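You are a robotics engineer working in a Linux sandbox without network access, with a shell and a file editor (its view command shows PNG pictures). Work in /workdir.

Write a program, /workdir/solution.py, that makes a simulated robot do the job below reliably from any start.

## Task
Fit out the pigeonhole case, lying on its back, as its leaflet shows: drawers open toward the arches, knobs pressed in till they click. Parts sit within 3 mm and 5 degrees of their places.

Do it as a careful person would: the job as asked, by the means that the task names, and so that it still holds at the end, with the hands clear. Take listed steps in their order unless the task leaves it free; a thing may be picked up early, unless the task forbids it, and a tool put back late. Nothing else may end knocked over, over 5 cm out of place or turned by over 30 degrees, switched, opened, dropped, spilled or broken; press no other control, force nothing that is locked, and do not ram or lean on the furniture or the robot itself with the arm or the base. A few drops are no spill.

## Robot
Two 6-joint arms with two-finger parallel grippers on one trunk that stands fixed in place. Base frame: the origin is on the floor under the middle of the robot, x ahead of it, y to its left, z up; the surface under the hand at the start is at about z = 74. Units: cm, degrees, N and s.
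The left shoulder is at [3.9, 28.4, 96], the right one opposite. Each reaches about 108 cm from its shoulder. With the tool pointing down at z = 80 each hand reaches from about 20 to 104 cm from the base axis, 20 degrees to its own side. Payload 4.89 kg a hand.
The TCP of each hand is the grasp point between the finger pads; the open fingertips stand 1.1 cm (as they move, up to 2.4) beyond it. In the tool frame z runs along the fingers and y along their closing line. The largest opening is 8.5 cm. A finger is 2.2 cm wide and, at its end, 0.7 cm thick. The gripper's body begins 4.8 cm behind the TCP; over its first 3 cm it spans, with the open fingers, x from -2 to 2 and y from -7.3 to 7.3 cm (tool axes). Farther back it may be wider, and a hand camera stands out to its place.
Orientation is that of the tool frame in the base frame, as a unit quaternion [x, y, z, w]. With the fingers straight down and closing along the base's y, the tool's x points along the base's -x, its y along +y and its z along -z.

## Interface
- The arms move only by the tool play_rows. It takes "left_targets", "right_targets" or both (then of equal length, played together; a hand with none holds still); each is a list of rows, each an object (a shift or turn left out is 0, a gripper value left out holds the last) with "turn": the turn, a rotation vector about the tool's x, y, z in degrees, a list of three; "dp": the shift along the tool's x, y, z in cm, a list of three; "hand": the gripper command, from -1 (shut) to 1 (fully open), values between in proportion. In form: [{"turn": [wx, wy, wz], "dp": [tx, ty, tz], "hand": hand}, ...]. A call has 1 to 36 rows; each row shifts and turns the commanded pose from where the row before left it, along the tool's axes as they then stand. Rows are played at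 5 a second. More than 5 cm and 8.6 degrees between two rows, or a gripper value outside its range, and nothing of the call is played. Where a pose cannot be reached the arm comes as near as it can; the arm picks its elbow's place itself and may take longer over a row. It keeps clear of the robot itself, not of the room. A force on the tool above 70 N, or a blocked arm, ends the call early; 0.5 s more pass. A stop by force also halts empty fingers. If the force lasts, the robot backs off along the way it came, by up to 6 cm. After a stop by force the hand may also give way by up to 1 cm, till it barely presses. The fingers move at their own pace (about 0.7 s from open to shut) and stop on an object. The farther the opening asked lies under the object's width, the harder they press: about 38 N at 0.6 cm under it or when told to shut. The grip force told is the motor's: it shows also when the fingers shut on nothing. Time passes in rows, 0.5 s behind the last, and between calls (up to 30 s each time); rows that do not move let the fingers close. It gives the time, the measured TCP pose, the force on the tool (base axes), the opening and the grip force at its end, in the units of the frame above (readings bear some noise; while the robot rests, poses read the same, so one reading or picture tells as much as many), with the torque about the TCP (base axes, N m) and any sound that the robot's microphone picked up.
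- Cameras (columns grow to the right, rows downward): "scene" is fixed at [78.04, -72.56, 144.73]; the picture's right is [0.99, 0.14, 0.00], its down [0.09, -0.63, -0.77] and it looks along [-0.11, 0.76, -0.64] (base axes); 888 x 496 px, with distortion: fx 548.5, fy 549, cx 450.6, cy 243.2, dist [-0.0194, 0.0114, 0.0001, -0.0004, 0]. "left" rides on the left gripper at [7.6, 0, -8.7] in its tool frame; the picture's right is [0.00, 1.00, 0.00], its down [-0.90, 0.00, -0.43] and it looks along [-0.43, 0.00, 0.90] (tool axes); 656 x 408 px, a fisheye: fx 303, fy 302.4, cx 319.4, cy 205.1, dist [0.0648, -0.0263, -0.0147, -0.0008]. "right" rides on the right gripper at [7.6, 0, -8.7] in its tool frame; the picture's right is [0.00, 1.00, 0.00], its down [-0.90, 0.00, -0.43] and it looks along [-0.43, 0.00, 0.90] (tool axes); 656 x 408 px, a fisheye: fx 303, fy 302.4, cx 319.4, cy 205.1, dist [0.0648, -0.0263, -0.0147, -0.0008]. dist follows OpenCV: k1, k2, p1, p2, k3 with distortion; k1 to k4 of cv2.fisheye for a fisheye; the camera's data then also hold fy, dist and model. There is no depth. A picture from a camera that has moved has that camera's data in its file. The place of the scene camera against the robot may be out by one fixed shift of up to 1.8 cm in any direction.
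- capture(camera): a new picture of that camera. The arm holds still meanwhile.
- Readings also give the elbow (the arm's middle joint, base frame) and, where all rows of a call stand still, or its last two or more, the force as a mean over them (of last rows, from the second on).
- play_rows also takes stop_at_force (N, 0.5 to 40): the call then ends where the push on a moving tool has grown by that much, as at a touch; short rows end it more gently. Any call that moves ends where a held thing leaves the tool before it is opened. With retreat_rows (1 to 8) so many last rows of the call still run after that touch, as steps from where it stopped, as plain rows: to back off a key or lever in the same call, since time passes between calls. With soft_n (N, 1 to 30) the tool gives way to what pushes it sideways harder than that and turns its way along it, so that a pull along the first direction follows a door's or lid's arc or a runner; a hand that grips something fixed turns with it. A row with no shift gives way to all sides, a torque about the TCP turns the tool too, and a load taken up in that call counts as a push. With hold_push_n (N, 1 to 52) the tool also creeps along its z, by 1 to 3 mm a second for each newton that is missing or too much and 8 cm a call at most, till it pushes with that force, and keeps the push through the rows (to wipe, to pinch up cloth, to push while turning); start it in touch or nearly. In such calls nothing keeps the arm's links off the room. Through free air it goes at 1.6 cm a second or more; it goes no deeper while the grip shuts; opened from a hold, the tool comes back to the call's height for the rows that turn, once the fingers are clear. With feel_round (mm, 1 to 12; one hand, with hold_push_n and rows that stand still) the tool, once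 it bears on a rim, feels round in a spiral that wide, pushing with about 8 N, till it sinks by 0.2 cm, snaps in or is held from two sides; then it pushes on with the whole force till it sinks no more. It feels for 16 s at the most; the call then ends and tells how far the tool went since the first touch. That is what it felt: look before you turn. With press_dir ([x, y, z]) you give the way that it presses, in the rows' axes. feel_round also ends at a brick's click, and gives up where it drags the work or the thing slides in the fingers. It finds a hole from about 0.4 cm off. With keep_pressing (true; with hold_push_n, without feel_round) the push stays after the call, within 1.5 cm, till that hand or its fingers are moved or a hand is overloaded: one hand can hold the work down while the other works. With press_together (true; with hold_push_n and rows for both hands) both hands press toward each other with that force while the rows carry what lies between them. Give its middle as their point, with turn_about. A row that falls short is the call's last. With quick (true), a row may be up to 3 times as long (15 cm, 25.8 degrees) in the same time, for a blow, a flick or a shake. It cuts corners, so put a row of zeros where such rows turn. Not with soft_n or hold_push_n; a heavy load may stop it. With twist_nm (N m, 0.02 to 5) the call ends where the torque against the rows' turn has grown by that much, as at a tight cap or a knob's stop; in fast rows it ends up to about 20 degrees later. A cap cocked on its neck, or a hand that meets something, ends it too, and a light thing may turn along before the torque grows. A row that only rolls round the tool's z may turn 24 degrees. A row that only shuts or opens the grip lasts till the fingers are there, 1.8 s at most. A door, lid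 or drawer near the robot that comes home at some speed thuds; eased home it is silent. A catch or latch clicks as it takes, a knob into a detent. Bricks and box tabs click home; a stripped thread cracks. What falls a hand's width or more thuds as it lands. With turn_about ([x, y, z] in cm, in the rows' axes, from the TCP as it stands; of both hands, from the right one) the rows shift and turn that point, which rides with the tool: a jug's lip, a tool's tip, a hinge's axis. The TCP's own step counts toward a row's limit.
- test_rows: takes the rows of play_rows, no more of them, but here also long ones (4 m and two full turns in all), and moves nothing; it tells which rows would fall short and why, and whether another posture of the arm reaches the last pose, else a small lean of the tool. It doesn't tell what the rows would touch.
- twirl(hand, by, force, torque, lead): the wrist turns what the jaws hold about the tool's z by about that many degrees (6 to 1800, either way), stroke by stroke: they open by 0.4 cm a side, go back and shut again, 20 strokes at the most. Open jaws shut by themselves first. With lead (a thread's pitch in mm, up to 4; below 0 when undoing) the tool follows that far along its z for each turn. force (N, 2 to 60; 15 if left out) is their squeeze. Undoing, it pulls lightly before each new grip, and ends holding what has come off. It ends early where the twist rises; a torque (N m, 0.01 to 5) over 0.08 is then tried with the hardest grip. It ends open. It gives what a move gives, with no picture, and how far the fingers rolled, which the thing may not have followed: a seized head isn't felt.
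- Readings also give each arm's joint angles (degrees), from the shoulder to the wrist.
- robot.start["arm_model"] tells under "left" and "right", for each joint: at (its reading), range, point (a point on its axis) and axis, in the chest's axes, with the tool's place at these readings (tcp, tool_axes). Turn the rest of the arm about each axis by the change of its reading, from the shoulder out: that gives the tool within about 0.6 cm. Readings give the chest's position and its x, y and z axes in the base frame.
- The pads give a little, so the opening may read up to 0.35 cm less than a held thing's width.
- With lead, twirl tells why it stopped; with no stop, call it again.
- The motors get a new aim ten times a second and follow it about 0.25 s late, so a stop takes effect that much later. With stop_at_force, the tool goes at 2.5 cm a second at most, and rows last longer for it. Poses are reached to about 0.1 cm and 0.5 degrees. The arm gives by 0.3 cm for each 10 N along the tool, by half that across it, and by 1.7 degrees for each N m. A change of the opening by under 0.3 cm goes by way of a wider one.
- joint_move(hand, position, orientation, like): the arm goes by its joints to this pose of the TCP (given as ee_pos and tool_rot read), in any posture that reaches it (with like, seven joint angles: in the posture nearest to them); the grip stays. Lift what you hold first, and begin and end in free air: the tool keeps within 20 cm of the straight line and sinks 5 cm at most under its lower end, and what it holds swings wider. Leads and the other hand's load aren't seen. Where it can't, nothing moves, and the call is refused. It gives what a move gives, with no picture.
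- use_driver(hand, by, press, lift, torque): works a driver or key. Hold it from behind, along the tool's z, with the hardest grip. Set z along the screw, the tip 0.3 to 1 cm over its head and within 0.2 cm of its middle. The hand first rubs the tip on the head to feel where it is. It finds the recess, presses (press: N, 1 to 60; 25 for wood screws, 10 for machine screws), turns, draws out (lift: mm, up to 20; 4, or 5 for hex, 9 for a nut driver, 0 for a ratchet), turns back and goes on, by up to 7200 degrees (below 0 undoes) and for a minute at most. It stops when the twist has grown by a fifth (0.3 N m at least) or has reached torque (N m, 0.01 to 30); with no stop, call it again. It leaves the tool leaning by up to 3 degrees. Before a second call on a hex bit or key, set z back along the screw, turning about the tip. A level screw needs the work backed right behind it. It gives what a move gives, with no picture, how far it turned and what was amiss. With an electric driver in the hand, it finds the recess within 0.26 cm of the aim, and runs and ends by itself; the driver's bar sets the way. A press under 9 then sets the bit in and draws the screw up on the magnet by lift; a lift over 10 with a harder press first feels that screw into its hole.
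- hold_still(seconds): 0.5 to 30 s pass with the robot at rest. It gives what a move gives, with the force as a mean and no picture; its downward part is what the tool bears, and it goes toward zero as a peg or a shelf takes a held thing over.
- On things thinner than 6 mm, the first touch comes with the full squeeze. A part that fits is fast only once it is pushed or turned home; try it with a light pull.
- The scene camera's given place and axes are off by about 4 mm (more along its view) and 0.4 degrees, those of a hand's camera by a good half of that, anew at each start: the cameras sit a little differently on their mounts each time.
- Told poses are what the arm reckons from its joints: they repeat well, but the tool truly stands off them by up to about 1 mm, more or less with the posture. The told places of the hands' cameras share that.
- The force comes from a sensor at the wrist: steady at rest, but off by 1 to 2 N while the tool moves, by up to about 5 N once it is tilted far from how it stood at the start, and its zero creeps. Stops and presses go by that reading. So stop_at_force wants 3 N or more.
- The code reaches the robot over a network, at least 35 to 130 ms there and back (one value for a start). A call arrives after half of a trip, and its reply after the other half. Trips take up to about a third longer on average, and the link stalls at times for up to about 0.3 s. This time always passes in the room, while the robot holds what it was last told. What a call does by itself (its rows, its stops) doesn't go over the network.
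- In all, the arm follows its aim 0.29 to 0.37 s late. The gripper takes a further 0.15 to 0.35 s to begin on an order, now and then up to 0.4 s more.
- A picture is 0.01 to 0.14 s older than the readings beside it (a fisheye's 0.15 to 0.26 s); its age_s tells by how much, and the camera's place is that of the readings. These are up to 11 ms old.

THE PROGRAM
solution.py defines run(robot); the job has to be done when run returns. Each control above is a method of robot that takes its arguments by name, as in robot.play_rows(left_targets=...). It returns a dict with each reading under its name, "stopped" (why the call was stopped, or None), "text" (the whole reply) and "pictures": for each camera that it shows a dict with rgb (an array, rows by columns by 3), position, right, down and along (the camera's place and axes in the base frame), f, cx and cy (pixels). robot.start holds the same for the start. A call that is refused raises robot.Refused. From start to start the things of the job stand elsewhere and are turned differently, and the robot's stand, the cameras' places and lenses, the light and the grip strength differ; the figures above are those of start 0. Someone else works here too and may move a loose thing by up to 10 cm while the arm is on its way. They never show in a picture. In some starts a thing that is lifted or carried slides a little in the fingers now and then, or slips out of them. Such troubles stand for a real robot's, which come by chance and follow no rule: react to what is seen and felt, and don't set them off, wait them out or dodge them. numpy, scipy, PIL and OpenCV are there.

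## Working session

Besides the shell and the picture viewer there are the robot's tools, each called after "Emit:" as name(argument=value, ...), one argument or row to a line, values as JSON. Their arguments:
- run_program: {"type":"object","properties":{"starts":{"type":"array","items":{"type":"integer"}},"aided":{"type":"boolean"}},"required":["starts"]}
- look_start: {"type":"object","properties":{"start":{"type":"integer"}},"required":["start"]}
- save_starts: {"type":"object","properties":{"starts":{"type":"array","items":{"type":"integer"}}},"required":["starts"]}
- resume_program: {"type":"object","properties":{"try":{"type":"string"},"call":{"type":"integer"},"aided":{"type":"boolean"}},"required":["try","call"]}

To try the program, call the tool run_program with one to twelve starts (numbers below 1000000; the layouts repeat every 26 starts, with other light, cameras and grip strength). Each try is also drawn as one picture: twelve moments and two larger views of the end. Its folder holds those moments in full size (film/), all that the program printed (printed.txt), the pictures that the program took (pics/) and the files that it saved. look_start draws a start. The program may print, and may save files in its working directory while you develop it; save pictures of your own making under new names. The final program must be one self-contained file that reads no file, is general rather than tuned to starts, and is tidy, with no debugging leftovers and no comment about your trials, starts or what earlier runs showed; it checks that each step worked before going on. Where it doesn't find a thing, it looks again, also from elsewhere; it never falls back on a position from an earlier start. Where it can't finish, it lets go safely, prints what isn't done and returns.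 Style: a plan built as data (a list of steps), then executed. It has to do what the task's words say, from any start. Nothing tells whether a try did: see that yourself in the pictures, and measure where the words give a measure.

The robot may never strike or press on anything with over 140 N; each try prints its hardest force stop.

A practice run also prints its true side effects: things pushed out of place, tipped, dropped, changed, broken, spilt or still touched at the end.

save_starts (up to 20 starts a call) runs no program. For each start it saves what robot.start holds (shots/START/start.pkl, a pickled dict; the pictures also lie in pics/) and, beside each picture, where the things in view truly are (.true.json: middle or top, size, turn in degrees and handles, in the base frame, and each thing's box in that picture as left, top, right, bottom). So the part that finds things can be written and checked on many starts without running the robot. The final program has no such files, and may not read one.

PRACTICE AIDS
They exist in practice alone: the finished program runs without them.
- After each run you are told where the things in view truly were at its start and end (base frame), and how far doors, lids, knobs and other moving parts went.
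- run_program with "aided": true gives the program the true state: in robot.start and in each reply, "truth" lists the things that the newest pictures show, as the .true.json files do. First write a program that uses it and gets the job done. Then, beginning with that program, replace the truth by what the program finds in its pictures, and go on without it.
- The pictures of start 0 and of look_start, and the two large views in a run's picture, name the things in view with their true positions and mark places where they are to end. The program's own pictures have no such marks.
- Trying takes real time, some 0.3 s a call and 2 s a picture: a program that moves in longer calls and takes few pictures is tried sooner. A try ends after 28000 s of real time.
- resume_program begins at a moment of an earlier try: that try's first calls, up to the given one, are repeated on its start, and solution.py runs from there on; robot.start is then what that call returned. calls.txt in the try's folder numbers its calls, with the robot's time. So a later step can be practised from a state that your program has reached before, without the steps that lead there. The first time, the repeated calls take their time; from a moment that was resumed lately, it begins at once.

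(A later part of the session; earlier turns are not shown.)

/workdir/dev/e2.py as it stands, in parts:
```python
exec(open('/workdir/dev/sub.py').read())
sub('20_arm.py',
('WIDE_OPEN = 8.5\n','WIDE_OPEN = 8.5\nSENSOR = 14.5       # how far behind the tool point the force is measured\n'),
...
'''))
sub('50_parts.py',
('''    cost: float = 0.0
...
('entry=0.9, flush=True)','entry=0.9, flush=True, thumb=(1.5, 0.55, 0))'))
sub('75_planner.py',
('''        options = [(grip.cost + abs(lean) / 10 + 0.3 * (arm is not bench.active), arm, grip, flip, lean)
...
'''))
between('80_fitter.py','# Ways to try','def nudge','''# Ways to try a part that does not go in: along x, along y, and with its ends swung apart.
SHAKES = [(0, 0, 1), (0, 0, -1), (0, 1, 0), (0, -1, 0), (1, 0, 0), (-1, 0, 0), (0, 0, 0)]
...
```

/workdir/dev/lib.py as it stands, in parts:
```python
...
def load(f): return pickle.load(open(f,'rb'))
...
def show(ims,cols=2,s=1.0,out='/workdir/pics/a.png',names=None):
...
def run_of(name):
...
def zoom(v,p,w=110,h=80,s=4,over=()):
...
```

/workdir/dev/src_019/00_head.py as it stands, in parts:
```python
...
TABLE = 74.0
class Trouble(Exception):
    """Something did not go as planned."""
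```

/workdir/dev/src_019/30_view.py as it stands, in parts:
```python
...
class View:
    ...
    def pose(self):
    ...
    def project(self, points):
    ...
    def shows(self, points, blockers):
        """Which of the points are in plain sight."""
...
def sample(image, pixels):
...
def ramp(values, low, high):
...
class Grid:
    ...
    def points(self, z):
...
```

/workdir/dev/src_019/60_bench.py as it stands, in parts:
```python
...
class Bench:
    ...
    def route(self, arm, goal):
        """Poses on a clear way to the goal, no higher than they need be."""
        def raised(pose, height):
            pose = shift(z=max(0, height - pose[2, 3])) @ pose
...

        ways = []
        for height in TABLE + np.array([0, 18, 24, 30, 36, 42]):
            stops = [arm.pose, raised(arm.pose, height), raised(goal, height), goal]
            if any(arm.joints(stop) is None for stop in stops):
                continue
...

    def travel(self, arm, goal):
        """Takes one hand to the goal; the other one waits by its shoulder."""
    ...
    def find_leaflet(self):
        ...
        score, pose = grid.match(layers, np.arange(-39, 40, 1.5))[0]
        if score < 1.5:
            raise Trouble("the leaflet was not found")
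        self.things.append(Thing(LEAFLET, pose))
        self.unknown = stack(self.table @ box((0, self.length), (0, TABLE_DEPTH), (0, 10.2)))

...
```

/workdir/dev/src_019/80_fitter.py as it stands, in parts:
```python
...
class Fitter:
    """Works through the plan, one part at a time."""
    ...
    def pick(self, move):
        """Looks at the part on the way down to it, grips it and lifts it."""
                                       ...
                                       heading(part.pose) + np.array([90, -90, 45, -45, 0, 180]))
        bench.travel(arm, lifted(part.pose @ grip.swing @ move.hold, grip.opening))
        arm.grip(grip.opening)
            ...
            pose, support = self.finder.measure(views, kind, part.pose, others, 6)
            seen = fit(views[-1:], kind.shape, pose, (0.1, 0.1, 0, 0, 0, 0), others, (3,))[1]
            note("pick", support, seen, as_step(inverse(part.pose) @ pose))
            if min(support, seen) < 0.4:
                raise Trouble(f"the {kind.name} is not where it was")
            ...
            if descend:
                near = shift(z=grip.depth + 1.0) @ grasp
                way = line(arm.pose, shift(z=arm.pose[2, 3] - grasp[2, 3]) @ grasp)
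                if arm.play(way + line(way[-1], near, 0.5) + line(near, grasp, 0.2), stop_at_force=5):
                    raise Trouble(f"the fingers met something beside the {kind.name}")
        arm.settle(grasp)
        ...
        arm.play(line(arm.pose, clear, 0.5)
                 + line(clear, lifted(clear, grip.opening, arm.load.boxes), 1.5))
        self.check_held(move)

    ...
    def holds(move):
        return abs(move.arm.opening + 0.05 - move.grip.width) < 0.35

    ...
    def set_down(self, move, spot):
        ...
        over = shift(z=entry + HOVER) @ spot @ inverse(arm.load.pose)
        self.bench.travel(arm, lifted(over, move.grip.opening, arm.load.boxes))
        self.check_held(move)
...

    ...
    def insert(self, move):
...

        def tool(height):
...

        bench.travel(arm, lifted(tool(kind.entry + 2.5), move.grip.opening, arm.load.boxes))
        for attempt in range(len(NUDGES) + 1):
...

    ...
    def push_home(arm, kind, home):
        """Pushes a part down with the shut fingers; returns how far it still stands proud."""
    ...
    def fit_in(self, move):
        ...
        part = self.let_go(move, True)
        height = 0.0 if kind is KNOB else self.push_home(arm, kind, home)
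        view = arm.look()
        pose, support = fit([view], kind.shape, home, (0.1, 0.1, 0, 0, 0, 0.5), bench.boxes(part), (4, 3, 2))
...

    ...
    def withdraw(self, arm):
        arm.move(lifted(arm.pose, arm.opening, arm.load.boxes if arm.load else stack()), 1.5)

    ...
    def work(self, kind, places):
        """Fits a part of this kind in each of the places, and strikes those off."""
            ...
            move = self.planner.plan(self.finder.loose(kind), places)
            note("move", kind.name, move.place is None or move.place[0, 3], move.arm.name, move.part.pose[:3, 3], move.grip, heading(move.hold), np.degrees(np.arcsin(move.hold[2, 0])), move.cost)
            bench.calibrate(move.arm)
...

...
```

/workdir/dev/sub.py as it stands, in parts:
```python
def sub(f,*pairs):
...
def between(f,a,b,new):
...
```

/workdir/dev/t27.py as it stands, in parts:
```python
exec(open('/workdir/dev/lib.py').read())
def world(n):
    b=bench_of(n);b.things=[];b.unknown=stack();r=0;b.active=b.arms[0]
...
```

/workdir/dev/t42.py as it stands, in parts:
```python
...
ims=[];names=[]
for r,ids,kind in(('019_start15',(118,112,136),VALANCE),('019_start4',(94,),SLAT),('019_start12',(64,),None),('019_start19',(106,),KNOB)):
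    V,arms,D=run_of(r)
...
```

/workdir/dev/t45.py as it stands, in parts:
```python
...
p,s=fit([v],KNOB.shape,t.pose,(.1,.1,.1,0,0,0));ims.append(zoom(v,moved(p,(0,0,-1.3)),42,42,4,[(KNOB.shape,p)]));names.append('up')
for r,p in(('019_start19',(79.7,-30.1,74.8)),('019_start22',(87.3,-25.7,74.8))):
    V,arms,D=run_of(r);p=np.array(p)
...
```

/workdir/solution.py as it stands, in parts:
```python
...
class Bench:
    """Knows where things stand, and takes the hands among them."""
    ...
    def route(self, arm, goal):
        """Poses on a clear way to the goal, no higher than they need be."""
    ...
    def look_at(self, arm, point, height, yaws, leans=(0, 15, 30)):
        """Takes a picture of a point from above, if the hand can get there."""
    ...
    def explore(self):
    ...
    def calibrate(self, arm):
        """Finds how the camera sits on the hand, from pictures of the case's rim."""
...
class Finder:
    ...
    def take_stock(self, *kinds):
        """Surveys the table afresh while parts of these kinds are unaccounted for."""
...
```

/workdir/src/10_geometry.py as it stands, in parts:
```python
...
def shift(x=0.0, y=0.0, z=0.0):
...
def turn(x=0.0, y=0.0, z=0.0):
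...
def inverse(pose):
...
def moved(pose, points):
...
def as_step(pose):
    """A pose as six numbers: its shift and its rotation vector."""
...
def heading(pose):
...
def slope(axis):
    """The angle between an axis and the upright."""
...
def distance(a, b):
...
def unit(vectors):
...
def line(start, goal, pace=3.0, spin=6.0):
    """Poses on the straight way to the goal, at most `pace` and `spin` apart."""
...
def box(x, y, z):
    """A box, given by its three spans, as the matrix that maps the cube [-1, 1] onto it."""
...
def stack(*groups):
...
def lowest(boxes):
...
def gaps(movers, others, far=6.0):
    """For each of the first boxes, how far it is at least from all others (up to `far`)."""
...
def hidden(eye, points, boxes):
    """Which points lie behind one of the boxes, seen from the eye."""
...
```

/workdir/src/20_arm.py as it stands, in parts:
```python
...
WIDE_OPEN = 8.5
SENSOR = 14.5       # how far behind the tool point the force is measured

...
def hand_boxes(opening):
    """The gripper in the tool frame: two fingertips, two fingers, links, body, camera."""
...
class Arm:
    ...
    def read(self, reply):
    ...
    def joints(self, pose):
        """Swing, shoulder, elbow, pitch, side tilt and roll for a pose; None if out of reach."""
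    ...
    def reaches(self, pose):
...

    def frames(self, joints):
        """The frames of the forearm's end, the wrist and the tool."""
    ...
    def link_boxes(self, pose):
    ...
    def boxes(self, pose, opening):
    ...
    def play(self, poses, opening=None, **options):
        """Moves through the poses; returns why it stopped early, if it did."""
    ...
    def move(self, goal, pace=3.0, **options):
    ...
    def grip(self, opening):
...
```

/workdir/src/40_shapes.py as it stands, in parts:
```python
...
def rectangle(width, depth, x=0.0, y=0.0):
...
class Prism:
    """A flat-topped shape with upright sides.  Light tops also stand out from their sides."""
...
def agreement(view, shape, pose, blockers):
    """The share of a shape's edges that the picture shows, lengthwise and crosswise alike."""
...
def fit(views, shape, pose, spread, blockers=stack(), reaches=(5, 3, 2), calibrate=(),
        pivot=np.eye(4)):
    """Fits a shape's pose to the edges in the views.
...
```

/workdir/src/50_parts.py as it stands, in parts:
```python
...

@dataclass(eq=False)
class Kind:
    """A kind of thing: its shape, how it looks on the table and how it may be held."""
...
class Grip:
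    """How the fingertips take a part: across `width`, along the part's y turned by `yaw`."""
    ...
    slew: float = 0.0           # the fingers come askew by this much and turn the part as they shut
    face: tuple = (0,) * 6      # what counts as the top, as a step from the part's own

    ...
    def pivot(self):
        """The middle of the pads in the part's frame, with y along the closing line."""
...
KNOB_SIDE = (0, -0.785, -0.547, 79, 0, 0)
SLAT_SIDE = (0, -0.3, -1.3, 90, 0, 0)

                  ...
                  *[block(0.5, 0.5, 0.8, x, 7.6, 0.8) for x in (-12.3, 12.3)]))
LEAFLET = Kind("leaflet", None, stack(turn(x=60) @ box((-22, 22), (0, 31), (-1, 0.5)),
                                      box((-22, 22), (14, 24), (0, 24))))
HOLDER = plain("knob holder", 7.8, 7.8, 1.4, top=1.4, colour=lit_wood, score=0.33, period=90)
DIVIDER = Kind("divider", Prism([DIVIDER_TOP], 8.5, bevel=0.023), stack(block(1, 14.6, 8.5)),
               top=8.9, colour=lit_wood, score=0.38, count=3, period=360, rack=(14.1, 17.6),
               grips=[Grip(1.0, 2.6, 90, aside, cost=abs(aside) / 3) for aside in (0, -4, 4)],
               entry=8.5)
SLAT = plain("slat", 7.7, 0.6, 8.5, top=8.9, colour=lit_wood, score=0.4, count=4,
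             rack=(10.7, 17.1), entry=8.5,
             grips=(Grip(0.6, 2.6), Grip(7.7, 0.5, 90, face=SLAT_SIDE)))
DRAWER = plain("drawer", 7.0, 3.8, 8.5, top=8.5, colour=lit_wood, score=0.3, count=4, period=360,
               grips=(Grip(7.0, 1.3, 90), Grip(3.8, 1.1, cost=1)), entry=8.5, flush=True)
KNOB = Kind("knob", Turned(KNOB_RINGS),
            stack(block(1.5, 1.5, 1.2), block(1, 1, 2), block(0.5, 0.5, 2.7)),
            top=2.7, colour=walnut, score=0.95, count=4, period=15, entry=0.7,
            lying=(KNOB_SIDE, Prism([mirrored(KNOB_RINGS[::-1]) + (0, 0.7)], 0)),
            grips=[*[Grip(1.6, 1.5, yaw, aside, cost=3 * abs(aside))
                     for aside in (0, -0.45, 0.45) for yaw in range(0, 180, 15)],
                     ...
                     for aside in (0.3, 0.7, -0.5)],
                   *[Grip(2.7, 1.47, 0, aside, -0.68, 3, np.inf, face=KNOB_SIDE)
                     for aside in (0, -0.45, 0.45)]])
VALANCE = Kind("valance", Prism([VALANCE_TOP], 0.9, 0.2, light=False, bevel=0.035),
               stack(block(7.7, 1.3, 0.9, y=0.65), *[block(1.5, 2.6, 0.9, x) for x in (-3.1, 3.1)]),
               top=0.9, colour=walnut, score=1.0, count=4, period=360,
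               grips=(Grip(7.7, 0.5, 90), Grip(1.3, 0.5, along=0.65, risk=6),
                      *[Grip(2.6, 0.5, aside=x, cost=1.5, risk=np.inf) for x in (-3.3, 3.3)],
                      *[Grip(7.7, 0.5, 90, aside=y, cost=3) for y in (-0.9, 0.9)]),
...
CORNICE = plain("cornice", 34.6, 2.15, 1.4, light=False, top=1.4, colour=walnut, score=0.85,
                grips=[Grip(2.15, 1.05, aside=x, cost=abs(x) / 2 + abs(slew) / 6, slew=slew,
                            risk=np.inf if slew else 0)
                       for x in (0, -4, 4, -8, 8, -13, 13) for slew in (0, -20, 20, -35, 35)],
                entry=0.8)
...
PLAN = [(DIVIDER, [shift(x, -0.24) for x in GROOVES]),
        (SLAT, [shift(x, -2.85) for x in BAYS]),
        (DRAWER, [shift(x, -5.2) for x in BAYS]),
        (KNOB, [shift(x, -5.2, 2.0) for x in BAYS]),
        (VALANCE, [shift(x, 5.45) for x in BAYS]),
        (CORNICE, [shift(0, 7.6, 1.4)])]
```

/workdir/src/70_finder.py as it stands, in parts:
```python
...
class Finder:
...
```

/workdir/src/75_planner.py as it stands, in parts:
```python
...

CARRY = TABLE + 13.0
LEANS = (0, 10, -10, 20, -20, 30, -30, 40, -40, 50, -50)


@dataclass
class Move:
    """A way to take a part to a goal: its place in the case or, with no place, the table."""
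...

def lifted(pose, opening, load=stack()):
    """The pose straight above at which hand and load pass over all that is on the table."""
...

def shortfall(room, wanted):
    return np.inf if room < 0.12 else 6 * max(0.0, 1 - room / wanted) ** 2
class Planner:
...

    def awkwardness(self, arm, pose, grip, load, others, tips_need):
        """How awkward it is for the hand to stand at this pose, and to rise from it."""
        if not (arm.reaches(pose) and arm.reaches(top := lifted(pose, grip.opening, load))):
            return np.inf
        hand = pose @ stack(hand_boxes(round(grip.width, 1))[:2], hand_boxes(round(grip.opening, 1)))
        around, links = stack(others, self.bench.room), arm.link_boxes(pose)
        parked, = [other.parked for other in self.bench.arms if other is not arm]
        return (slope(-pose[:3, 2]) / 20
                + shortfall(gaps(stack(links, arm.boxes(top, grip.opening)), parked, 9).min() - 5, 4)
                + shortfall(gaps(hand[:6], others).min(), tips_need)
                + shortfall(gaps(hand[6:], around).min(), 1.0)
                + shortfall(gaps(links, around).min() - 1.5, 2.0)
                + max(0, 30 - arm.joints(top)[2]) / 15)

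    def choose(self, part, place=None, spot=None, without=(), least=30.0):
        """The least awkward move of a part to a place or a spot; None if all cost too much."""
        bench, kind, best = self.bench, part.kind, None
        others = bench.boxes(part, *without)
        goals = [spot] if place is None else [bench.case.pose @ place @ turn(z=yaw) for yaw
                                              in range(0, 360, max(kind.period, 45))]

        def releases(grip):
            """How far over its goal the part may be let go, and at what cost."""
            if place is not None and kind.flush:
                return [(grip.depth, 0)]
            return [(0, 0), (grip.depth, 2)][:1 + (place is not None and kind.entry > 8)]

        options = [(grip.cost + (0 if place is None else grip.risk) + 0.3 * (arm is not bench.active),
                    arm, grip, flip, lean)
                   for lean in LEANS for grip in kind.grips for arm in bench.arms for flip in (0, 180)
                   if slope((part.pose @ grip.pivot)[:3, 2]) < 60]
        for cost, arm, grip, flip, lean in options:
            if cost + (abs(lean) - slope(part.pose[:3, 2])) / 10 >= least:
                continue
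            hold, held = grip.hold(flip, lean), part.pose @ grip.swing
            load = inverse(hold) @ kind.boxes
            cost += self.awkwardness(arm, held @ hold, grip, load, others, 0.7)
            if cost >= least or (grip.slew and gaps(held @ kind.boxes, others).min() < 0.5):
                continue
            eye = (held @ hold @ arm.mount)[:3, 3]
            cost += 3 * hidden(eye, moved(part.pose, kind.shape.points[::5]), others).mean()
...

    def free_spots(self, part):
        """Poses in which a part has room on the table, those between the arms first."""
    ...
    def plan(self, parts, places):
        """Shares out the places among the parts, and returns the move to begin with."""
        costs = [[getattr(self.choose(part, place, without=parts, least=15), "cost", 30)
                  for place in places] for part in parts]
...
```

View /workdir/pics/a.png

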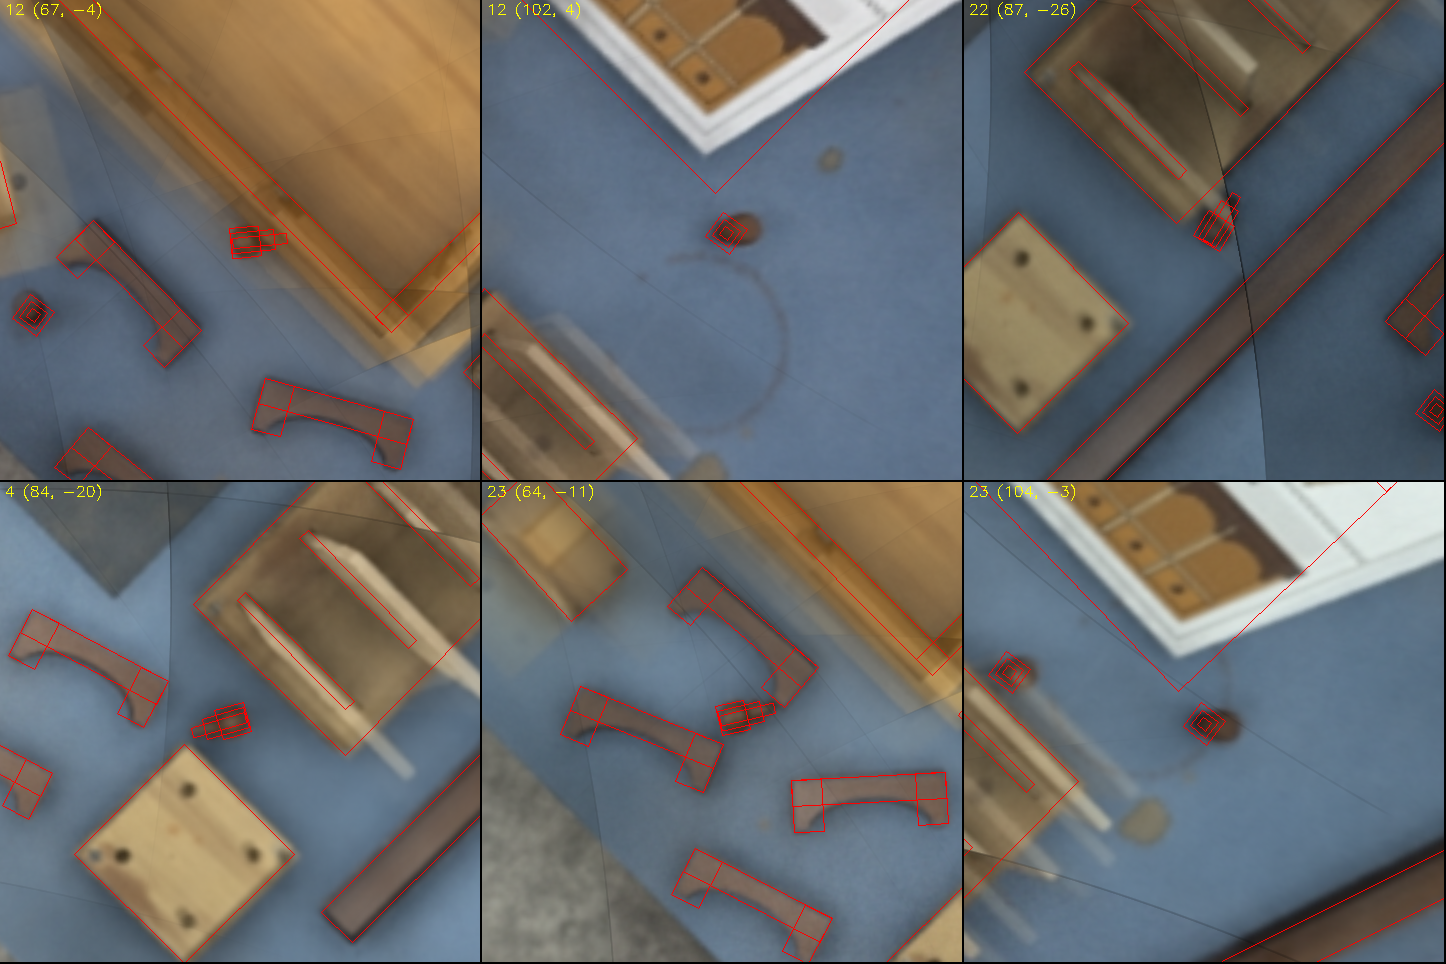

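```bash
cd /workdir; export OMP_NUM_THREADS=1; cat > dev/t49.py <<'E'
exec(open('/workdir/dev/lib.py').read())
exec(open('/workdir/dev/t27.py').read().split("if __name__")[0].split('\n',1)[1])
ims=[];names=[]
for n in (12,23,0,6,15,9):
    b=world(n);L=b.things[1];V=b.views[2:];bl=b.boxes(L);best=None
    for w in (20.5,21,21.5):
        sh=Prism([rectangle(2*w,29.7,0,14.85)],0,.8)
        p,s=fit(V,sh,L.pose@shift(y=.5)@turn(x=60),(1,1,1,3,0,2),bl,(14,9,6,4,3,2))
        if best is None or s>best[0]: best=s,w,p,sh
    s,w,p,sh=best
    print(n,w,round(s,2),as_step(inverse(L.pose)@p))
    for c in((-21,0,0),(21,0,0)):
        c=moved(p,c);v=min([v for v in V if v.shows(c[None]+(0,0,1),bl)[0]],key=lambda v:np.linalg.norm(v.eye-c),default=None)
        if v and len(ims)<6: ims.append(zoom(v,c+(0,0,3),120,90,2,[(sh,p)]));names.append(n)
show(ims,3,names=names)
E
python dev/t49.py
```

```text
12 21 0.99 [-0.62  0.62  0.53 60.21 -0.02  0.03]
23 20.5 0.92 [-0.77  1.02  0.43 60.31  0.27 -0.46]
0 21 0.93 [-0.53  0.3   0.58 60.5  -0.05  0.09]
6 21 0.97 [-0.45  0.63  0.44 60.66  0.16 -0.28]
15 21 0.87 [-0.46  0.78  0.52 60.32  0.05 -0.09]
9 21.5 0.79 [-0.15  0.42  0.39 58.67  0.5  -0.86]
```

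View /workdir/pics/a.png

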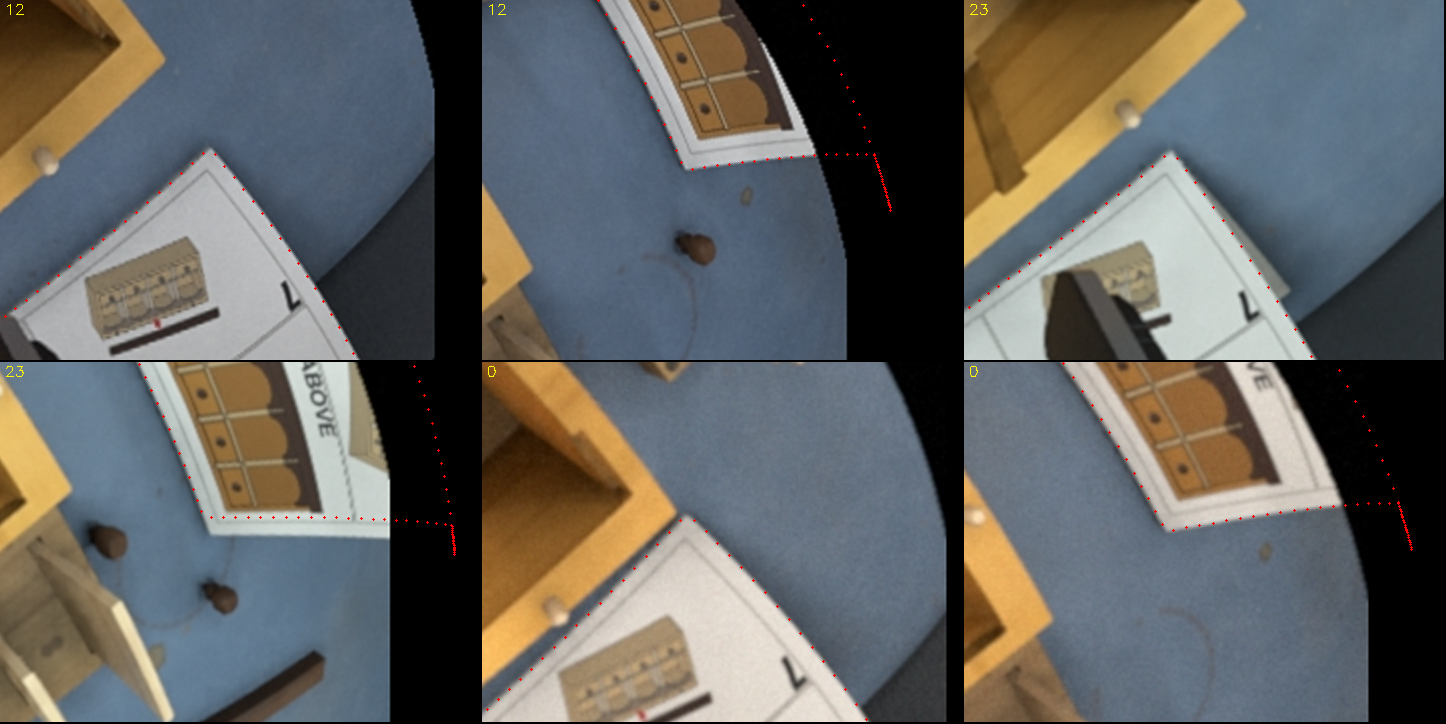

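```bash
cd /workdir; export OMP_NUM_THREADS=1; cat > /tmp/e.py <<'E'
exec(open('/workdir/dev/sub.py').read())
between('50_parts.py','LEAFLET = Kind','HOLDER =','''EASEL = shift(z=0.5) @ turn(x=60.3)
LEAFLET = Kind("leaflet", Prism([rectangle(42, 29.7, y=14.85)], 0, 0.8),
               stack(box((-21.3, 21.3), (-0.6, 30.5), (-1, 0.25)),
                     inverse(EASEL) @ box((-21.3, 21.3), (13.5, 23.5), (0, 24))))
''')
sub('60_bench.py',('''        if score < 1.5:
            raise Trouble("the leaflet was not found")
''','''        pose, support = fit(self.views, LEAFLET.shape, pose @ shift(-0.4, 0.6) @ EASEL, (1, 1, 0, 0, 0, 2),
                            self.boxes(), (14, 9, 6, 4, 3, 2), pivot=inverse(EASEL))
        note("leaflet", score, support)
        if score < 1.5:
            raise Trouble("the leaflet was not found")
'''))
sub('50_parts.py',('''                   *[Grip(2.7, 1.47, 0, aside, -0.68, 3, np.inf, face=KNOB_SIDE)
                     for aside in (0, -0.45, 0.45)]])''','''                   *[Grip(1.6 + 1.1 * abs(np.cos(yaw)), 1.47, np.degrees(yaw), aside, -0.65 * np.cos(yaw),
                          2 + 3 * abs(aside), np.inf, face=KNOB_SIDE, slack=1.2)
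                     for aside in (0, -0.5, 0.5) for yaw in np.radians(range(0, 180, 15))]])'''),
('''    face: tuple = (0,) * 6 ''','''    slack: float = 0.35         # how far the shut fingers may be off the width
    face: tuple = (0,) * 6 '''))
sub('80_fitter.py',('move.grip.width) < 0.35','move.grip.width) < move.grip.slack'))
E
python /tmp/e.py; cat > dev/t47.py <<'E'
exec(open('/workdir/dev/lib.py').read())
exec(open('/workdir/dev/t27.py').read().split("if __name__")[0].split('\n',1)[1])
def note(*a): print(n,np.round(a[1:],2),end='; ')
for n in map(int,sys.argv[1:]):
    b=world(n);rest=b.things[2:];b.things=b.things[:1];b.views=b.views[2:];b.find_leaflet()
    pickle.dump([(t.kind.name,t.pose) for t in b.things+rest],open(f'/workdir/dev/found{n}.pkl','wb'))
E
(python dev/t47.py 0 1 2 3 4 5 6 7 8 9 10 11 12 &  python dev/t47.py 13 14 15 16 17 18 19 20 21 22 23 24; wait); echo;  (python dev/t27.py 12 4 15 > /tmp/a.txt 2>&1 &  python dev/t27.py 22 23 2 > /tmp/b.txt 2>&1; wait); cat /tmp/a.txt /tmp/b.txt
```

```text
13 [4.37 0.86]; 14 [2.72 0.99]; 15 [3.57 0.87]; 16 [4.07 0.95]; 17 [3.81 0.89]; 18 [3.73 0.66]; 19 [4.14 0.92]; 20 [3.93 0.91]; 21 [4.14 0.95]; 22 [3.29 0.87]; 23 [4.6  0.98]; 24 [4.19 0.95]; 0 [4.33 0.92]; 1 [4.   0.88]; 2 [4.27 0.95]; 3 [4.03 0.94]; 4 [3.96 0.97]; 5 [4.58 0.94]; 6 [4.63 0.98]; 7 [4.5  0.94]; 8 [3.66 0.89]; 9 [4.17 0.94]; 10 [4.65 0.99]; 11 [3.93 0.86]; 12 [4.18 0.86]; 
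12: DIV l l l SLA r r r-20(4) l30(5) DRA l l l l KNO l r r-20a0.5Lw(6)> r-20a0.3L(4) FAIL VAL r r r r-10 COR r40(4) 217s
4: DIV l l l SLA r r-10 r-20(5) l40(6) DRA l l l l KNO l r-10 r40(4) r10a0.3L(8) VAL r r r r COR r-30(3) 17s
15: DIV l l l SLA r r r r-20(3) DRA r r r r KNO r r r r-30(4) VAL r r-10 r r40w(4)> r COR r40s-35(10)> r 22s
22: DIV l l l SLA r r r r-20(3) DRA r r r r KNO r r r-10 rLw(3)> r30a0.3L(4) VAL l l r r20w> l COR r> l 117s
23: DIV l l l SLA r r r-10 l30(5) DRA l l l l KNO r20a-0.45(4) r20a0.45(4) r-40(5) rLw> r20a0.3L(4) VAL r r r r-10 COR r-30(4) 129s
2: DIV l l l SLA l l-10 l-10 l10 DRA l l l l KNO l l l(4) l-10a-0.45(4) VAL l l-10 l-10(3) lw> l COR r-40(5)> l 43s
```

```bash
cd /workdir; export OMP_NUM_THREADS=1; cat > dev/t50.py <<'E'
exec(open('/workdir/dev/lib.py').read())
exec(open('/workdir/dev/t27.py').read().split("if __name__")[0].split('\n',1)[1])
b=world(12);b.things=[t for t in b.things if t.kind not in(SLAT,DIVIDER,DRAWER)]
k=min([t for t in b.things if t.kind is KNOB],key=lambda t:np.hypot(*(t.pose[:2,3]-(102,4))));others=b.boxes(k)
for arm in b.arms:
  for g in KNOB.grips[:12]:
    for flip in(0,180):
      o=''
      for lean in (30,40,50,60,-30,-40,-50,-60):
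        hold=g.hold(flip,lean);pose=k.pose@hold;load=inverse(hold)@KNOB.boxes
        if not arm.reaches(pose): continue
        top=lifted(pose,g.opening,load);hand=pose@hand_boxes(3.0)
        o+=f' {lean}:{"" if arm.reaches(top) else "TOP"} e{arm.joints(pose)[2]:.0f} h{gaps(hand[:4],others).min():.1f},{gaps(hand[4:],stack(others,b.room)).min():.1f} l{gaps(arm.link_boxes(pose),stack(others,b.room)).min():.1f}'
      if o: print(arm.name[0],round(heading(k.pose@g.pivot@turn(z=flip))),o)
print(b.table[:3,3],heading(b.table),moved(inverse(b.table),k.pose[:3,3]))
E
python dev/t50.py
```

```text
l 144  -30:TOP e12 h1.4,-0.2 l-0.7 -40: e31 h1.2,-0.4 l-2.1 -50: e38 h1.0,-0.7 l-4.0 -60: e39 h0.8,-1.0 l-6.4
l -36  30:TOP e12 h1.4,-0.2 l-0.7 40: e31 h1.2,-0.4 l-2.1 50: e38 h1.0,-0.7 l-4.0 60: e39 h0.8,-1.6 l-6.4
l -21  30:TOP e16 h1.2,0.7 l1.4 40: e33 h1.2,0.6 l-0.4 50: e39 h1.1,0.3 l-4.9 60: e41 h1.0,-1.6 l-7.1
l -6  40: e29 h1.2,0.2 l-0.4 50: e36 h1.2,-0.0 l-4.1 60: e37 h1.1,-1.7 l-7.3
l -171  -40: e18 h1.3,2.2 l0.1 -50: e26 h1.2,1.3 l-3.8 -60: e25 h1.1,-1.6 l-8.1
l 9  40: e18 h1.3,-0.5 l0.1 50: e26 h1.2,-0.9 l-3.8 60: e25 h1.1,-1.6 l-8.1
l -66  50: e13 h1.4,-4.3 l-9.8 60: e14 h1.2,-5.4 l-11.3
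l 114  -50: e13 h1.4,-1.9 l-9.8 -60: e14 h1.2,-3.5 l-11.3
l -51  40: e23 h1.1,-1.1 l-4.7 50: e31 h0.7,-1.8 l-7.1 60: e31 h0.5,-2.5 l-10.0
l 129  -40: e23 h1.1,-1.1 l-4.7 -50: e31 h0.7,-1.8 l-7.1 -60: e31 h0.5,-2.5 l-10.0
r 9  60: e13 h1.1,-1.6 l-6.9
r 24  50: e20 h1.5,-1.0 l-4.9 60: e23 h1.4,-3.4 l-6.3
r -141  -50: e18 h1.4,2.5 l-1.7 -60: e21 h1.4,0.6 l-1.8
r 39  50: e18 h1.4,-1.0 l-1.7 60: e21 h1.4,-3.4 l-1.8
[21.92 19.09 74.  ] -45.000000000000014 [67.22 46.36  2.7 ]
```

```bash
cd /workdir; export OMP_NUM_THREADS=1; cat > /tmp/e.py <<'E'
exec(open('/workdir/dev/sub.py').read())
sub('20_arm.py',('''    def frames(self, joints):''','''    def raised(self, pose, rise):
        """The pose so much higher, drawn in or pushed out as far as the arm's reach asks."""
        pose = shift(z=max(0, rise)) @ pose
        home = self.base[:2] - pose[:2, 3]
        step = shift(*0.5 * np.sign(np.hypot(*home) - 50) * unit(home))
        for _ in range(50):
            if self.reaches(pose):
                break
            pose = step @ pose
        return pose

    def lifted(self, pose, opening, load=stack()):
        """The pose above at which hand and load pass over all that is on the table."""
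        return self.raised(pose, CARRY - lowest(pose @ stack(hand_boxes(round(opening, 1)), load)))

    def frames(self, joints):'''),
('''SENSOR = 14.5''','''CARRY = TABLE + 13.0
SENSOR = 14.5'''))
between('60_bench.py','''        def raised(pose, height):''','''        ways = []''','')
sub('60_bench.py',('''            stops = [arm.pose, raised(arm.pose, height), raised(goal, height), goal]
''','''            stops = [arm.pose, *[arm.raised(end, height - end[2, 3]) for end in (arm.pose, goal)], goal]
'''))
between('75_planner.py','CARRY = ','@dataclass','''LEANS = sorted((*range(-50, 51, 10), -35, 35), key=abs)


''')
between('75_planner.py','def lifted(','def shortfall','')
between('75_planner.py','''    def awkwardness''','''    def free_spots''','''    def awkwardness(self, arm, pose, grip, load, others, tips_need):
        """How awkward it is for the hand to stand at this pose, and to rise from it."""
        if not arm.reaches(pose):
            return np.inf
        top = arm.lifted(pose, grip.opening, load)
        slant = np.hypot(*(top - pose)[:2, 3])
        if slant > 3:
            return np.inf
        hand = pose @ stack(hand_boxes(round(grip.width, 1))[:2], hand_boxes(round(grip.opening, 1)))
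        around, links = stack(others, self.bench.room), arm.link_boxes(pose)
        parked, = [other.parked for other in self.bench.arms if other is not arm]
        return (slope(-pose[:3, 2]) / 20 + slant + max(0, 30 - arm.joints(top)[2]) / 15
                + shortfall(gaps(hand[:6], others).min(), tips_need)
                + shortfall(gaps(hand[6:], around).min(), 1.0)
                + shortfall(gaps(links, around).min() - 0.8, 3.0)
                + shortfall(gaps(stack(links, arm.boxes(top, grip.opening)), parked, 9).min() - 5, 4))

    @functools.lru_cache(maxsize=None)
    def taking(self, part, arm, grip, flip, lean, without):
        """What it costs to take a part in this way, if the things `without` were gone."""
        kind, others = part.kind, self.bench.boxes(part, *without)
        hold, held = grip.hold(flip, lean), part.pose @ grip.swing
        cost = self.awkwardness(arm, held @ hold, grip, inverse(hold) @ kind.boxes, others, 0.7)
        if cost == np.inf or (grip.slew and gaps(held @ kind.boxes, others).min() < 0.5):
            return np.inf
        eye = (held @ hold @ arm.mount)[:3, 3]
        return (cost + 3 * hidden(eye, moved(part.pose, kind.shape.points[::5]), others).mean()
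                + 2 * sum(move.arm is arm and np.allclose(move.hold, hold) for move in self.shunned))

    def choose(self, part, place=None, spot=None, without=(), least=30.0):
        """The least awkward move of a part to a place or a spot; None if all cost too much."""
        bench, kind, best = self.bench, part.kind, None
        others, tilt = bench.boxes(part, *without), slope(part.pose[:3, 2])
        goals = [spot] if place is None else [bench.case.pose @ place @ turn(z=yaw) for yaw
                                              in range(0, 360, max(kind.period, 45))]
        grips = [grip for grip in kind.grips if slope((part.pose @ grip.pivot)[:3, 2]) < 60]

        def releases(grip):
            """How far over its goal the part may be let go, and at what cost."""
            if place is not None and (kind.flush or grip.width > 7):
                return [(grip.proud, 0)]
            return [(0, 0), (grip.depth, 2)][:1 + (place is not None and kind.entry > 8)]

        for lean, grip, arm, flip in itertools.product(LEANS, grips, bench.arms, (0, 180)):
            cost = grip.cost + (0 if place is None else grip.risk) + 0.3 * (arm is not bench.active)
            if cost + abs(lean) / 10 >= least + tilt / 10:
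                continue
            cost += self.taking(part, arm, grip, flip, lean, tuple(without))
            if cost >= least:
                continue
            hold = grip.hold(flip, lean)
            for goal, (proud, extra) in itertools.product(goals, releases(grip)):
                total = cost + extra + self.awkwardness(arm, shift(z=proud + 0.25 * bool(proud)) @ goal @ hold,
                                                        grip, inverse(hold) @ kind.boxes, others, 0.2)
                if total < least:
                    least, best = total, Move(total, arm, part, grip, hold, goal, place, proud)
        return best

''')
sub('75_planner.py',('''        costs = [[getattr''','''        self.taking.cache_clear()
        costs = [[getattr'''),
('''            if place is not None and (kind.flush or grip.width > 7):
                return [(grip.proud, 0)]
''','''            if place is not None and kind.flush:
                return [(grip.depth, 0)]
'''),
('''            return [(0, 0), (grip.depth, 2)][:1 + (place is not None and kind.entry > 8)]''',
'''            return [(0, 0), (2.8, 2)][:1 + (place is not None and kind.entry > 8)]'''))
sub('50_parts.py',('''@dataclass
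class Grip''','''@dataclass(eq=False)
class Grip'''))
sub('80_fitter.py',
('bench.travel(arm, lifted(part.pose @ grip.swing @ move.hold, grip.opening))','bench.travel(arm, arm.lifted(part.pose @ grip.swing @ move.hold, grip.opening))'),
('''            seen = fit(views[-1:], kind.shape, pose, (0.1, 0.1, 0, 0, 0, 0), others, (3,))[1]
''','''            near = fit(views[-1:], kind.shape, pose, (0.1, 0.1, 0.1, 0, 0, 0), others, (3,))[0]
            seen = agreement(views[-1], kind.shape, near, others)
'''),
('if min(support, seen) < 0.4:','if support < 0.33 or seen < 0.25:'),
('''                near = shift(z=grip.depth + 1.0) @ grasp
                way = line(arm.pose, shift(z=arm.pose[2, 3] - grasp[2, 3]) @ grasp)
                if arm.play(way + line(way[-1], near, 0.5) + line(near, grasp, 0.2), stop_at_force=5):
                    raise''','''                over, near = arm.lifted(grasp, grip.opening), shift(z=grip.depth + 1.0) @ grasp
                arm.play(line(arm.pose, over) + line(over, near, 0.5) + line(near, grasp, 0.2),
                         stop_at_force=5)
                if distance(arm.pose, grasp) > 0.4:
                    raise'''),
('line(clear, lifted(clear','line(clear, arm.lifted(clear'),
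('self.bench.travel(arm, lifted(over','self.bench.travel(arm, arm.lifted(over'),
('bench.travel(arm, lifted(tool(','bench.travel(arm, arm.lifted(tool('),
('arm.move(lifted(arm.pose','arm.move(arm.lifted(arm.pose'))
E
python /tmp/e.py; sed -i 's/^def world/def note(*a): pass\ndef world/' dev/t27.py; (python dev/t27.py 12 4 15 1 14 > /tmp/a.txt 2>&1 &  python dev/t27.py 22 23 2 7 > /tmp/b.txt 2>&1; wait); cat /tmp/a.txt /tmp/b.txt
```

```text
12: DIV l l l SLA r r r10 l-20(4) DRA l l l l KNO l r l-30a0.45(8) l-20a0.5Lw(6)> l-20a0.3L(4) VAL l l r r-10 COR r40(4) 30s
4: DIV l l l SLA r r10 r-20(5) l40(6) DRA l l l l KNO l r10 r40(4) r10a0.3L(8) VAL r r r r COR r-30(3) 15s
15: DIV l l l SLA r r r r-20(3) DRA r r r r KNO r r r r-35(4) VAL r r-10 r r40w(4)> r COR r40s-35(10)> r 12s
1: DIV l l l SLA r r10 r-10(4) l40(6) DRA l l l l KNO l r r r-30(4) VAL r r r r-10 COR r10 7s
14: DIV l l l SLA r r10 r10(4) l40(6) DRA l l l l KNO r r r10 l10(3) VAL l l-10 rw> r r-30(3)> l COR r10 14s
22: DIV l l l SLA r r r r-20(3) DRA r r r r KNO r r r10 rLw(3)> r30a0.3L(4) VAL l l r10 r20w> l COR r> l 35s
23: DIV l l l SLA r r r10 l-20(4) DRA l l l l KNO r20a-0.45(4) r20a0.45(4) r-40(5) rLw> r20a0.3L(4) VAL r r r r10 COR r-35(4) 40s
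2: DIV l l l SLA l l10 l10 l10 DRA l l l l KNO l l l(4) l-10a-0.45(4) VAL l l-10 l-10(3) lw> l COR r40(5)> l 27s
7: DIV r r r SLA r r r r DRA r r r r KNO r ra0.45 r20a-0.45(4) ra0.45(6) VAL r20 r20(3) r(4) rw> r COR r 26s
```

```bash
cd /workdir; export OMP_NUM_THREADS=1; cat > dev/rum.py <<'E'
from scipy.spatial import cKDTree
def ridges(self):
    light=250*np.log(self.smooth+25)
    dx,dy=(cv2.Sobel(light,-1,*order) for order in((1,0),(0,1)))
    edges=cv2.Canny(np.int16(dx),np.int16(dy),35,70,L2gradient=True)
    away=cv2.distanceTransform(255-edges,cv2.DIST_L2,5)
    twice=cv2.GaussianBlur(np.dstack([(dx*dx-dy*dy).sum(2),(2*dx*dy).sum(2)]),(0,0),1.2)
    return np.float32(np.dstack([ramp(away,2.6,1.0)*self.usable,twice]))
def edge_cloud(views,centre,known,R=14):
    points=np.mgrid[-R:R:0.2,-R:R:0.2,0:14:0.2].reshape(3,-1,1400).transpose(1,2,0)+(*centre[:2],TABLE)
    maps=[ridges(v) for v in views]
    votes=sum(sample(m[...,0].copy(),v.project(points)) for v,m in zip(views,maps))
    points=points[votes>0.45*len(views)]
    for into in np.linalg.inv(known):
        grown=1+0.35*np.linalg.norm(into[:3,:3],axis=1)
        points=points[np.any(abs(moved(into,points))>grown,1)]
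    planes=0;votes=0;seeing=0
    for v,m in zip(views,maps):
        pixels=v.project(points);pad=-len(pixels)%1000
        near,c,s=sample(m,np.pad(pixels,((0,pad),(0,0))).reshape(-1,1000,2)).reshape(-1,3)[:len(pixels)].T
        angle=np.arctan2(s,c)/2;across=np.c_[np.cos(angle),np.sin(angle)]
        normal=unit(np.stack([np.sum((v.project(points+.01*e)-pixels)*across,1) for e in np.eye(3)],1))
        planes=planes+near[:,None,None]*normal[:,None]*normal[:,:,None];votes=votes+near
    spread,ways=np.linalg.eigh(planes)
    keep=spread[:,0]<0.006*votes
    return points[keep],ways[keep,:,0],votes[keep]/len(views)
E
cat > dev/t51.py <<'E'
exec(open('/workdir/dev/lib.py').read());exec(open('/workdir/dev/rum.py').read())
ims=[]
for r,p in(('019_start2',(89.5,7.5,81)),('019_start4',(89.9,-13.3,81))):
    V,arms,D=run_of(r);p=np.array(p);T=time.time()
    known=stack(*[t.boxes for t in V[55].things]);W=V[54:58]+Finder.best_views(V[58:67],shift(*p),known)[:3]
    P,d,w=edge_cloud(W,p,known);print(len(W),len(P),time.time()-T)
    ims.append(ridges(W[2])[...,0])
    im=np.zeros((408,656,3));L=moved(turn(z=45),P-p)
    for o,(a,b) in((160,(0,1)),(480,(0,2))):
        for q,e,x in zip(L,d,w): cv2.circle(im,(int(o+11*q[a]),int(200-11*q[b])),1,tuple(abs(moved(turn(z=45),e))*x),-1)
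    ims.append(im)
show(ims,2)
E
python dev/t51.py
```

```text
7 141453 3.835355043411255
7 142209 2.6424643993377686
```

View /workdir/pics/a.png

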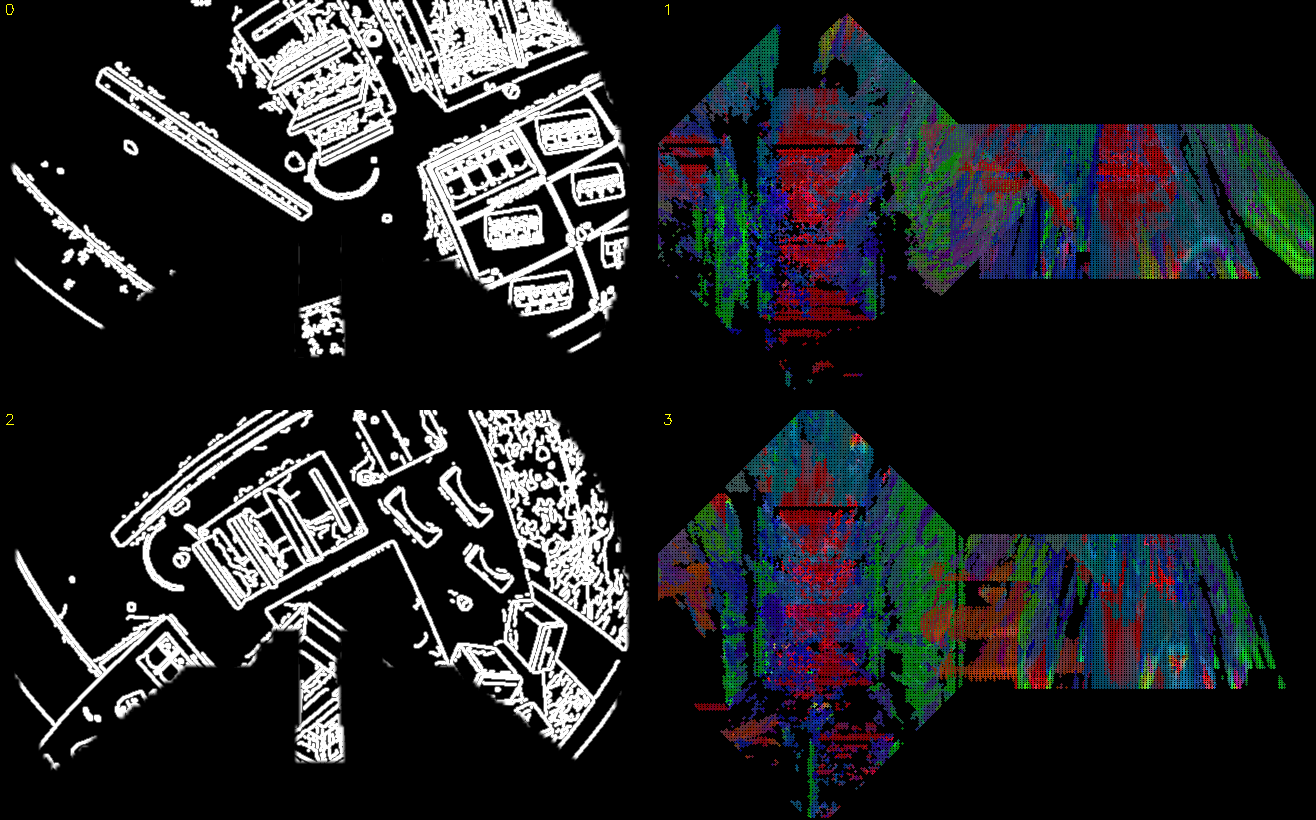

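```bash
cd /workdir; export OMP_NUM_THREADS=1; cat > /tmp/e.py <<'E'
exec(open('/workdir/dev/sub.py').read())
sub('80_fitter.py',('''        height = 0.0 if kind is KNOB else self.push_home(arm, kind, home)
''','''        if slope(-arm.pose[:3, 2]) > 52:
            bench.travel(arm, shift(z=3 * (kind is not KNOB)) @ arm.pose @ turn(y=-40 * np.sign(arm.pose[2, 0])))
        height = 0.0 if kind is KNOB else self.push_home(arm, kind, home)
'''),
('''        if slope(-arm.pose[:3, 2]) > 52:
            bench.travel(arm, shift(z=3 * (kind is not KNOB)) @''','''        if slope(-arm.pose[:3, 2]) > 52:
            bench.travel(arm, shift(z=3) @'''),
('np.degrees(np.arcsin(move.hold[2, 0]))','np.degrees(np.arcsin((move.part.pose @ move.hold)[2, 0]))'))
sub('50_parts.py',('SLAT_SIDE = (0, -0.3, -1.3,','SLAT_SIDE = (0, -0.3, -1.0,'))
sub('75_planner.py',('(2.8, 2)','(3.0, 2)'))
E
python /tmp/e.py; cat > dev/exp2.py <<'E'

# ---- experiment: lying knobs / deliberate drops
def _exp(robot):
    bench=Bench(robot);F=Fitter(bench);bench.explore()
    F.finder.take_stock(DIVIDER,SLAT,DRAWER,HOLDER,CORNICE,VALANCE,KNOB)
    lying=[t for t in bench.things if t.kind is KNOB and slope(t.pose[:3,2])>30]
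    rng=np.random.default_rng(int(1e4*bench.case.pose[0,3]))
    if lying:
        note('LYING',lying[0].pose[:3,3])
        for kind,places in PLAN[:3]: F.work(kind,list(places) if kind is not SLAT else list(places))
        loose=F.finder.loose
        F.finder.loose=lambda kind:[t for t in loose(kind) if slope(t.pose[:3,2])>30 or t.pose[0,3]>101.5]
        F.work(KNOB,list(PLAN[3][1])[-len(F.finder.loose(KNOB)):])
        for yaw in (0,60): bench.look_at(bench.active,moved(bench.case.pose,(10,-5,0)),TABLE+16,heading(bench.case.pose)+np.array([90,0,180,-90])+yaw,(30,15))
        return
    for kind in (DIVIDER,SLAT,DRAWER,VALANCE,KNOB,DRAWER,SLAT,DIVIDER):
        try:
            parts=F.finder.loose(kind);places=dict(PLAN)[kind]
            move=F.planner.plan([parts[rng.integers(len(parts))]],[places[rng.integers(len(places))]])
            bench.calibrate(move.arm);arm=move.arm;F.pick(move)
            way=bench.route(arm,arm.lifted(shift(z=kind.entry+2.5)@move.goal@move.hold,move.grip.opening,arm.load.boxes))
            k=min(len(way),int(rng.choice([0,1,2,3,5,8])))
            poses=way[:k+2] if k else [arm.pose]*2
            steps=[as_step(inverse(a)@b) for a,b in zip([arm.pose,*poses],poses)]
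            rows=[{"dp":s[:3].tolist(),"turn":s[3:].tolist()} for s in steps]
            rows[min(max(k-1,0),len(rows)-1)]['hand']=float(np.clip(2*move.grip.opening/8.5-1,-1,1))
            arm.read(robot.play_rows(**{arm.name+'_targets':rows}))
            spot=(arm.pose@arm.load.pose@kind.boxes[0])[:3,3];arm.load=None;spot[2]=TABLE+3
            note('DROP',kind.name,k,spot,move.part.pose[:3,3])
            for yaw in heading(bench.table)+np.array([30,150,90,-90]):
                bench.look_at(arm,spot+moved(turn(z=yaw),(-3,0,0)),TABLE+28,yaw+np.array([0,30,-30,60,-60]))
            for yaw in heading(bench.table)+np.array([-150,-30,30,90,150]):
                bench.look_at(arm,spot+moved(turn(z=yaw),(-4,0,0)),TABLE+19,yaw+np.array([0,20,-20]),(20,5))
            note('SEEN',[(t['centre'],t['tilt'],t['yaw']) for t in _S['truth'] if kind.name in t['name']])
        except Trouble as e:
            note('trouble',e);arm.load=None;arm.grip(8);F.withdraw(arm)
_run=_exp
E
cat src/*.py dev/hook.py dev/exp2.py > solution.py; python -m pyflakes solution.py
```

```text
python3.13: No module named pyflakes
```

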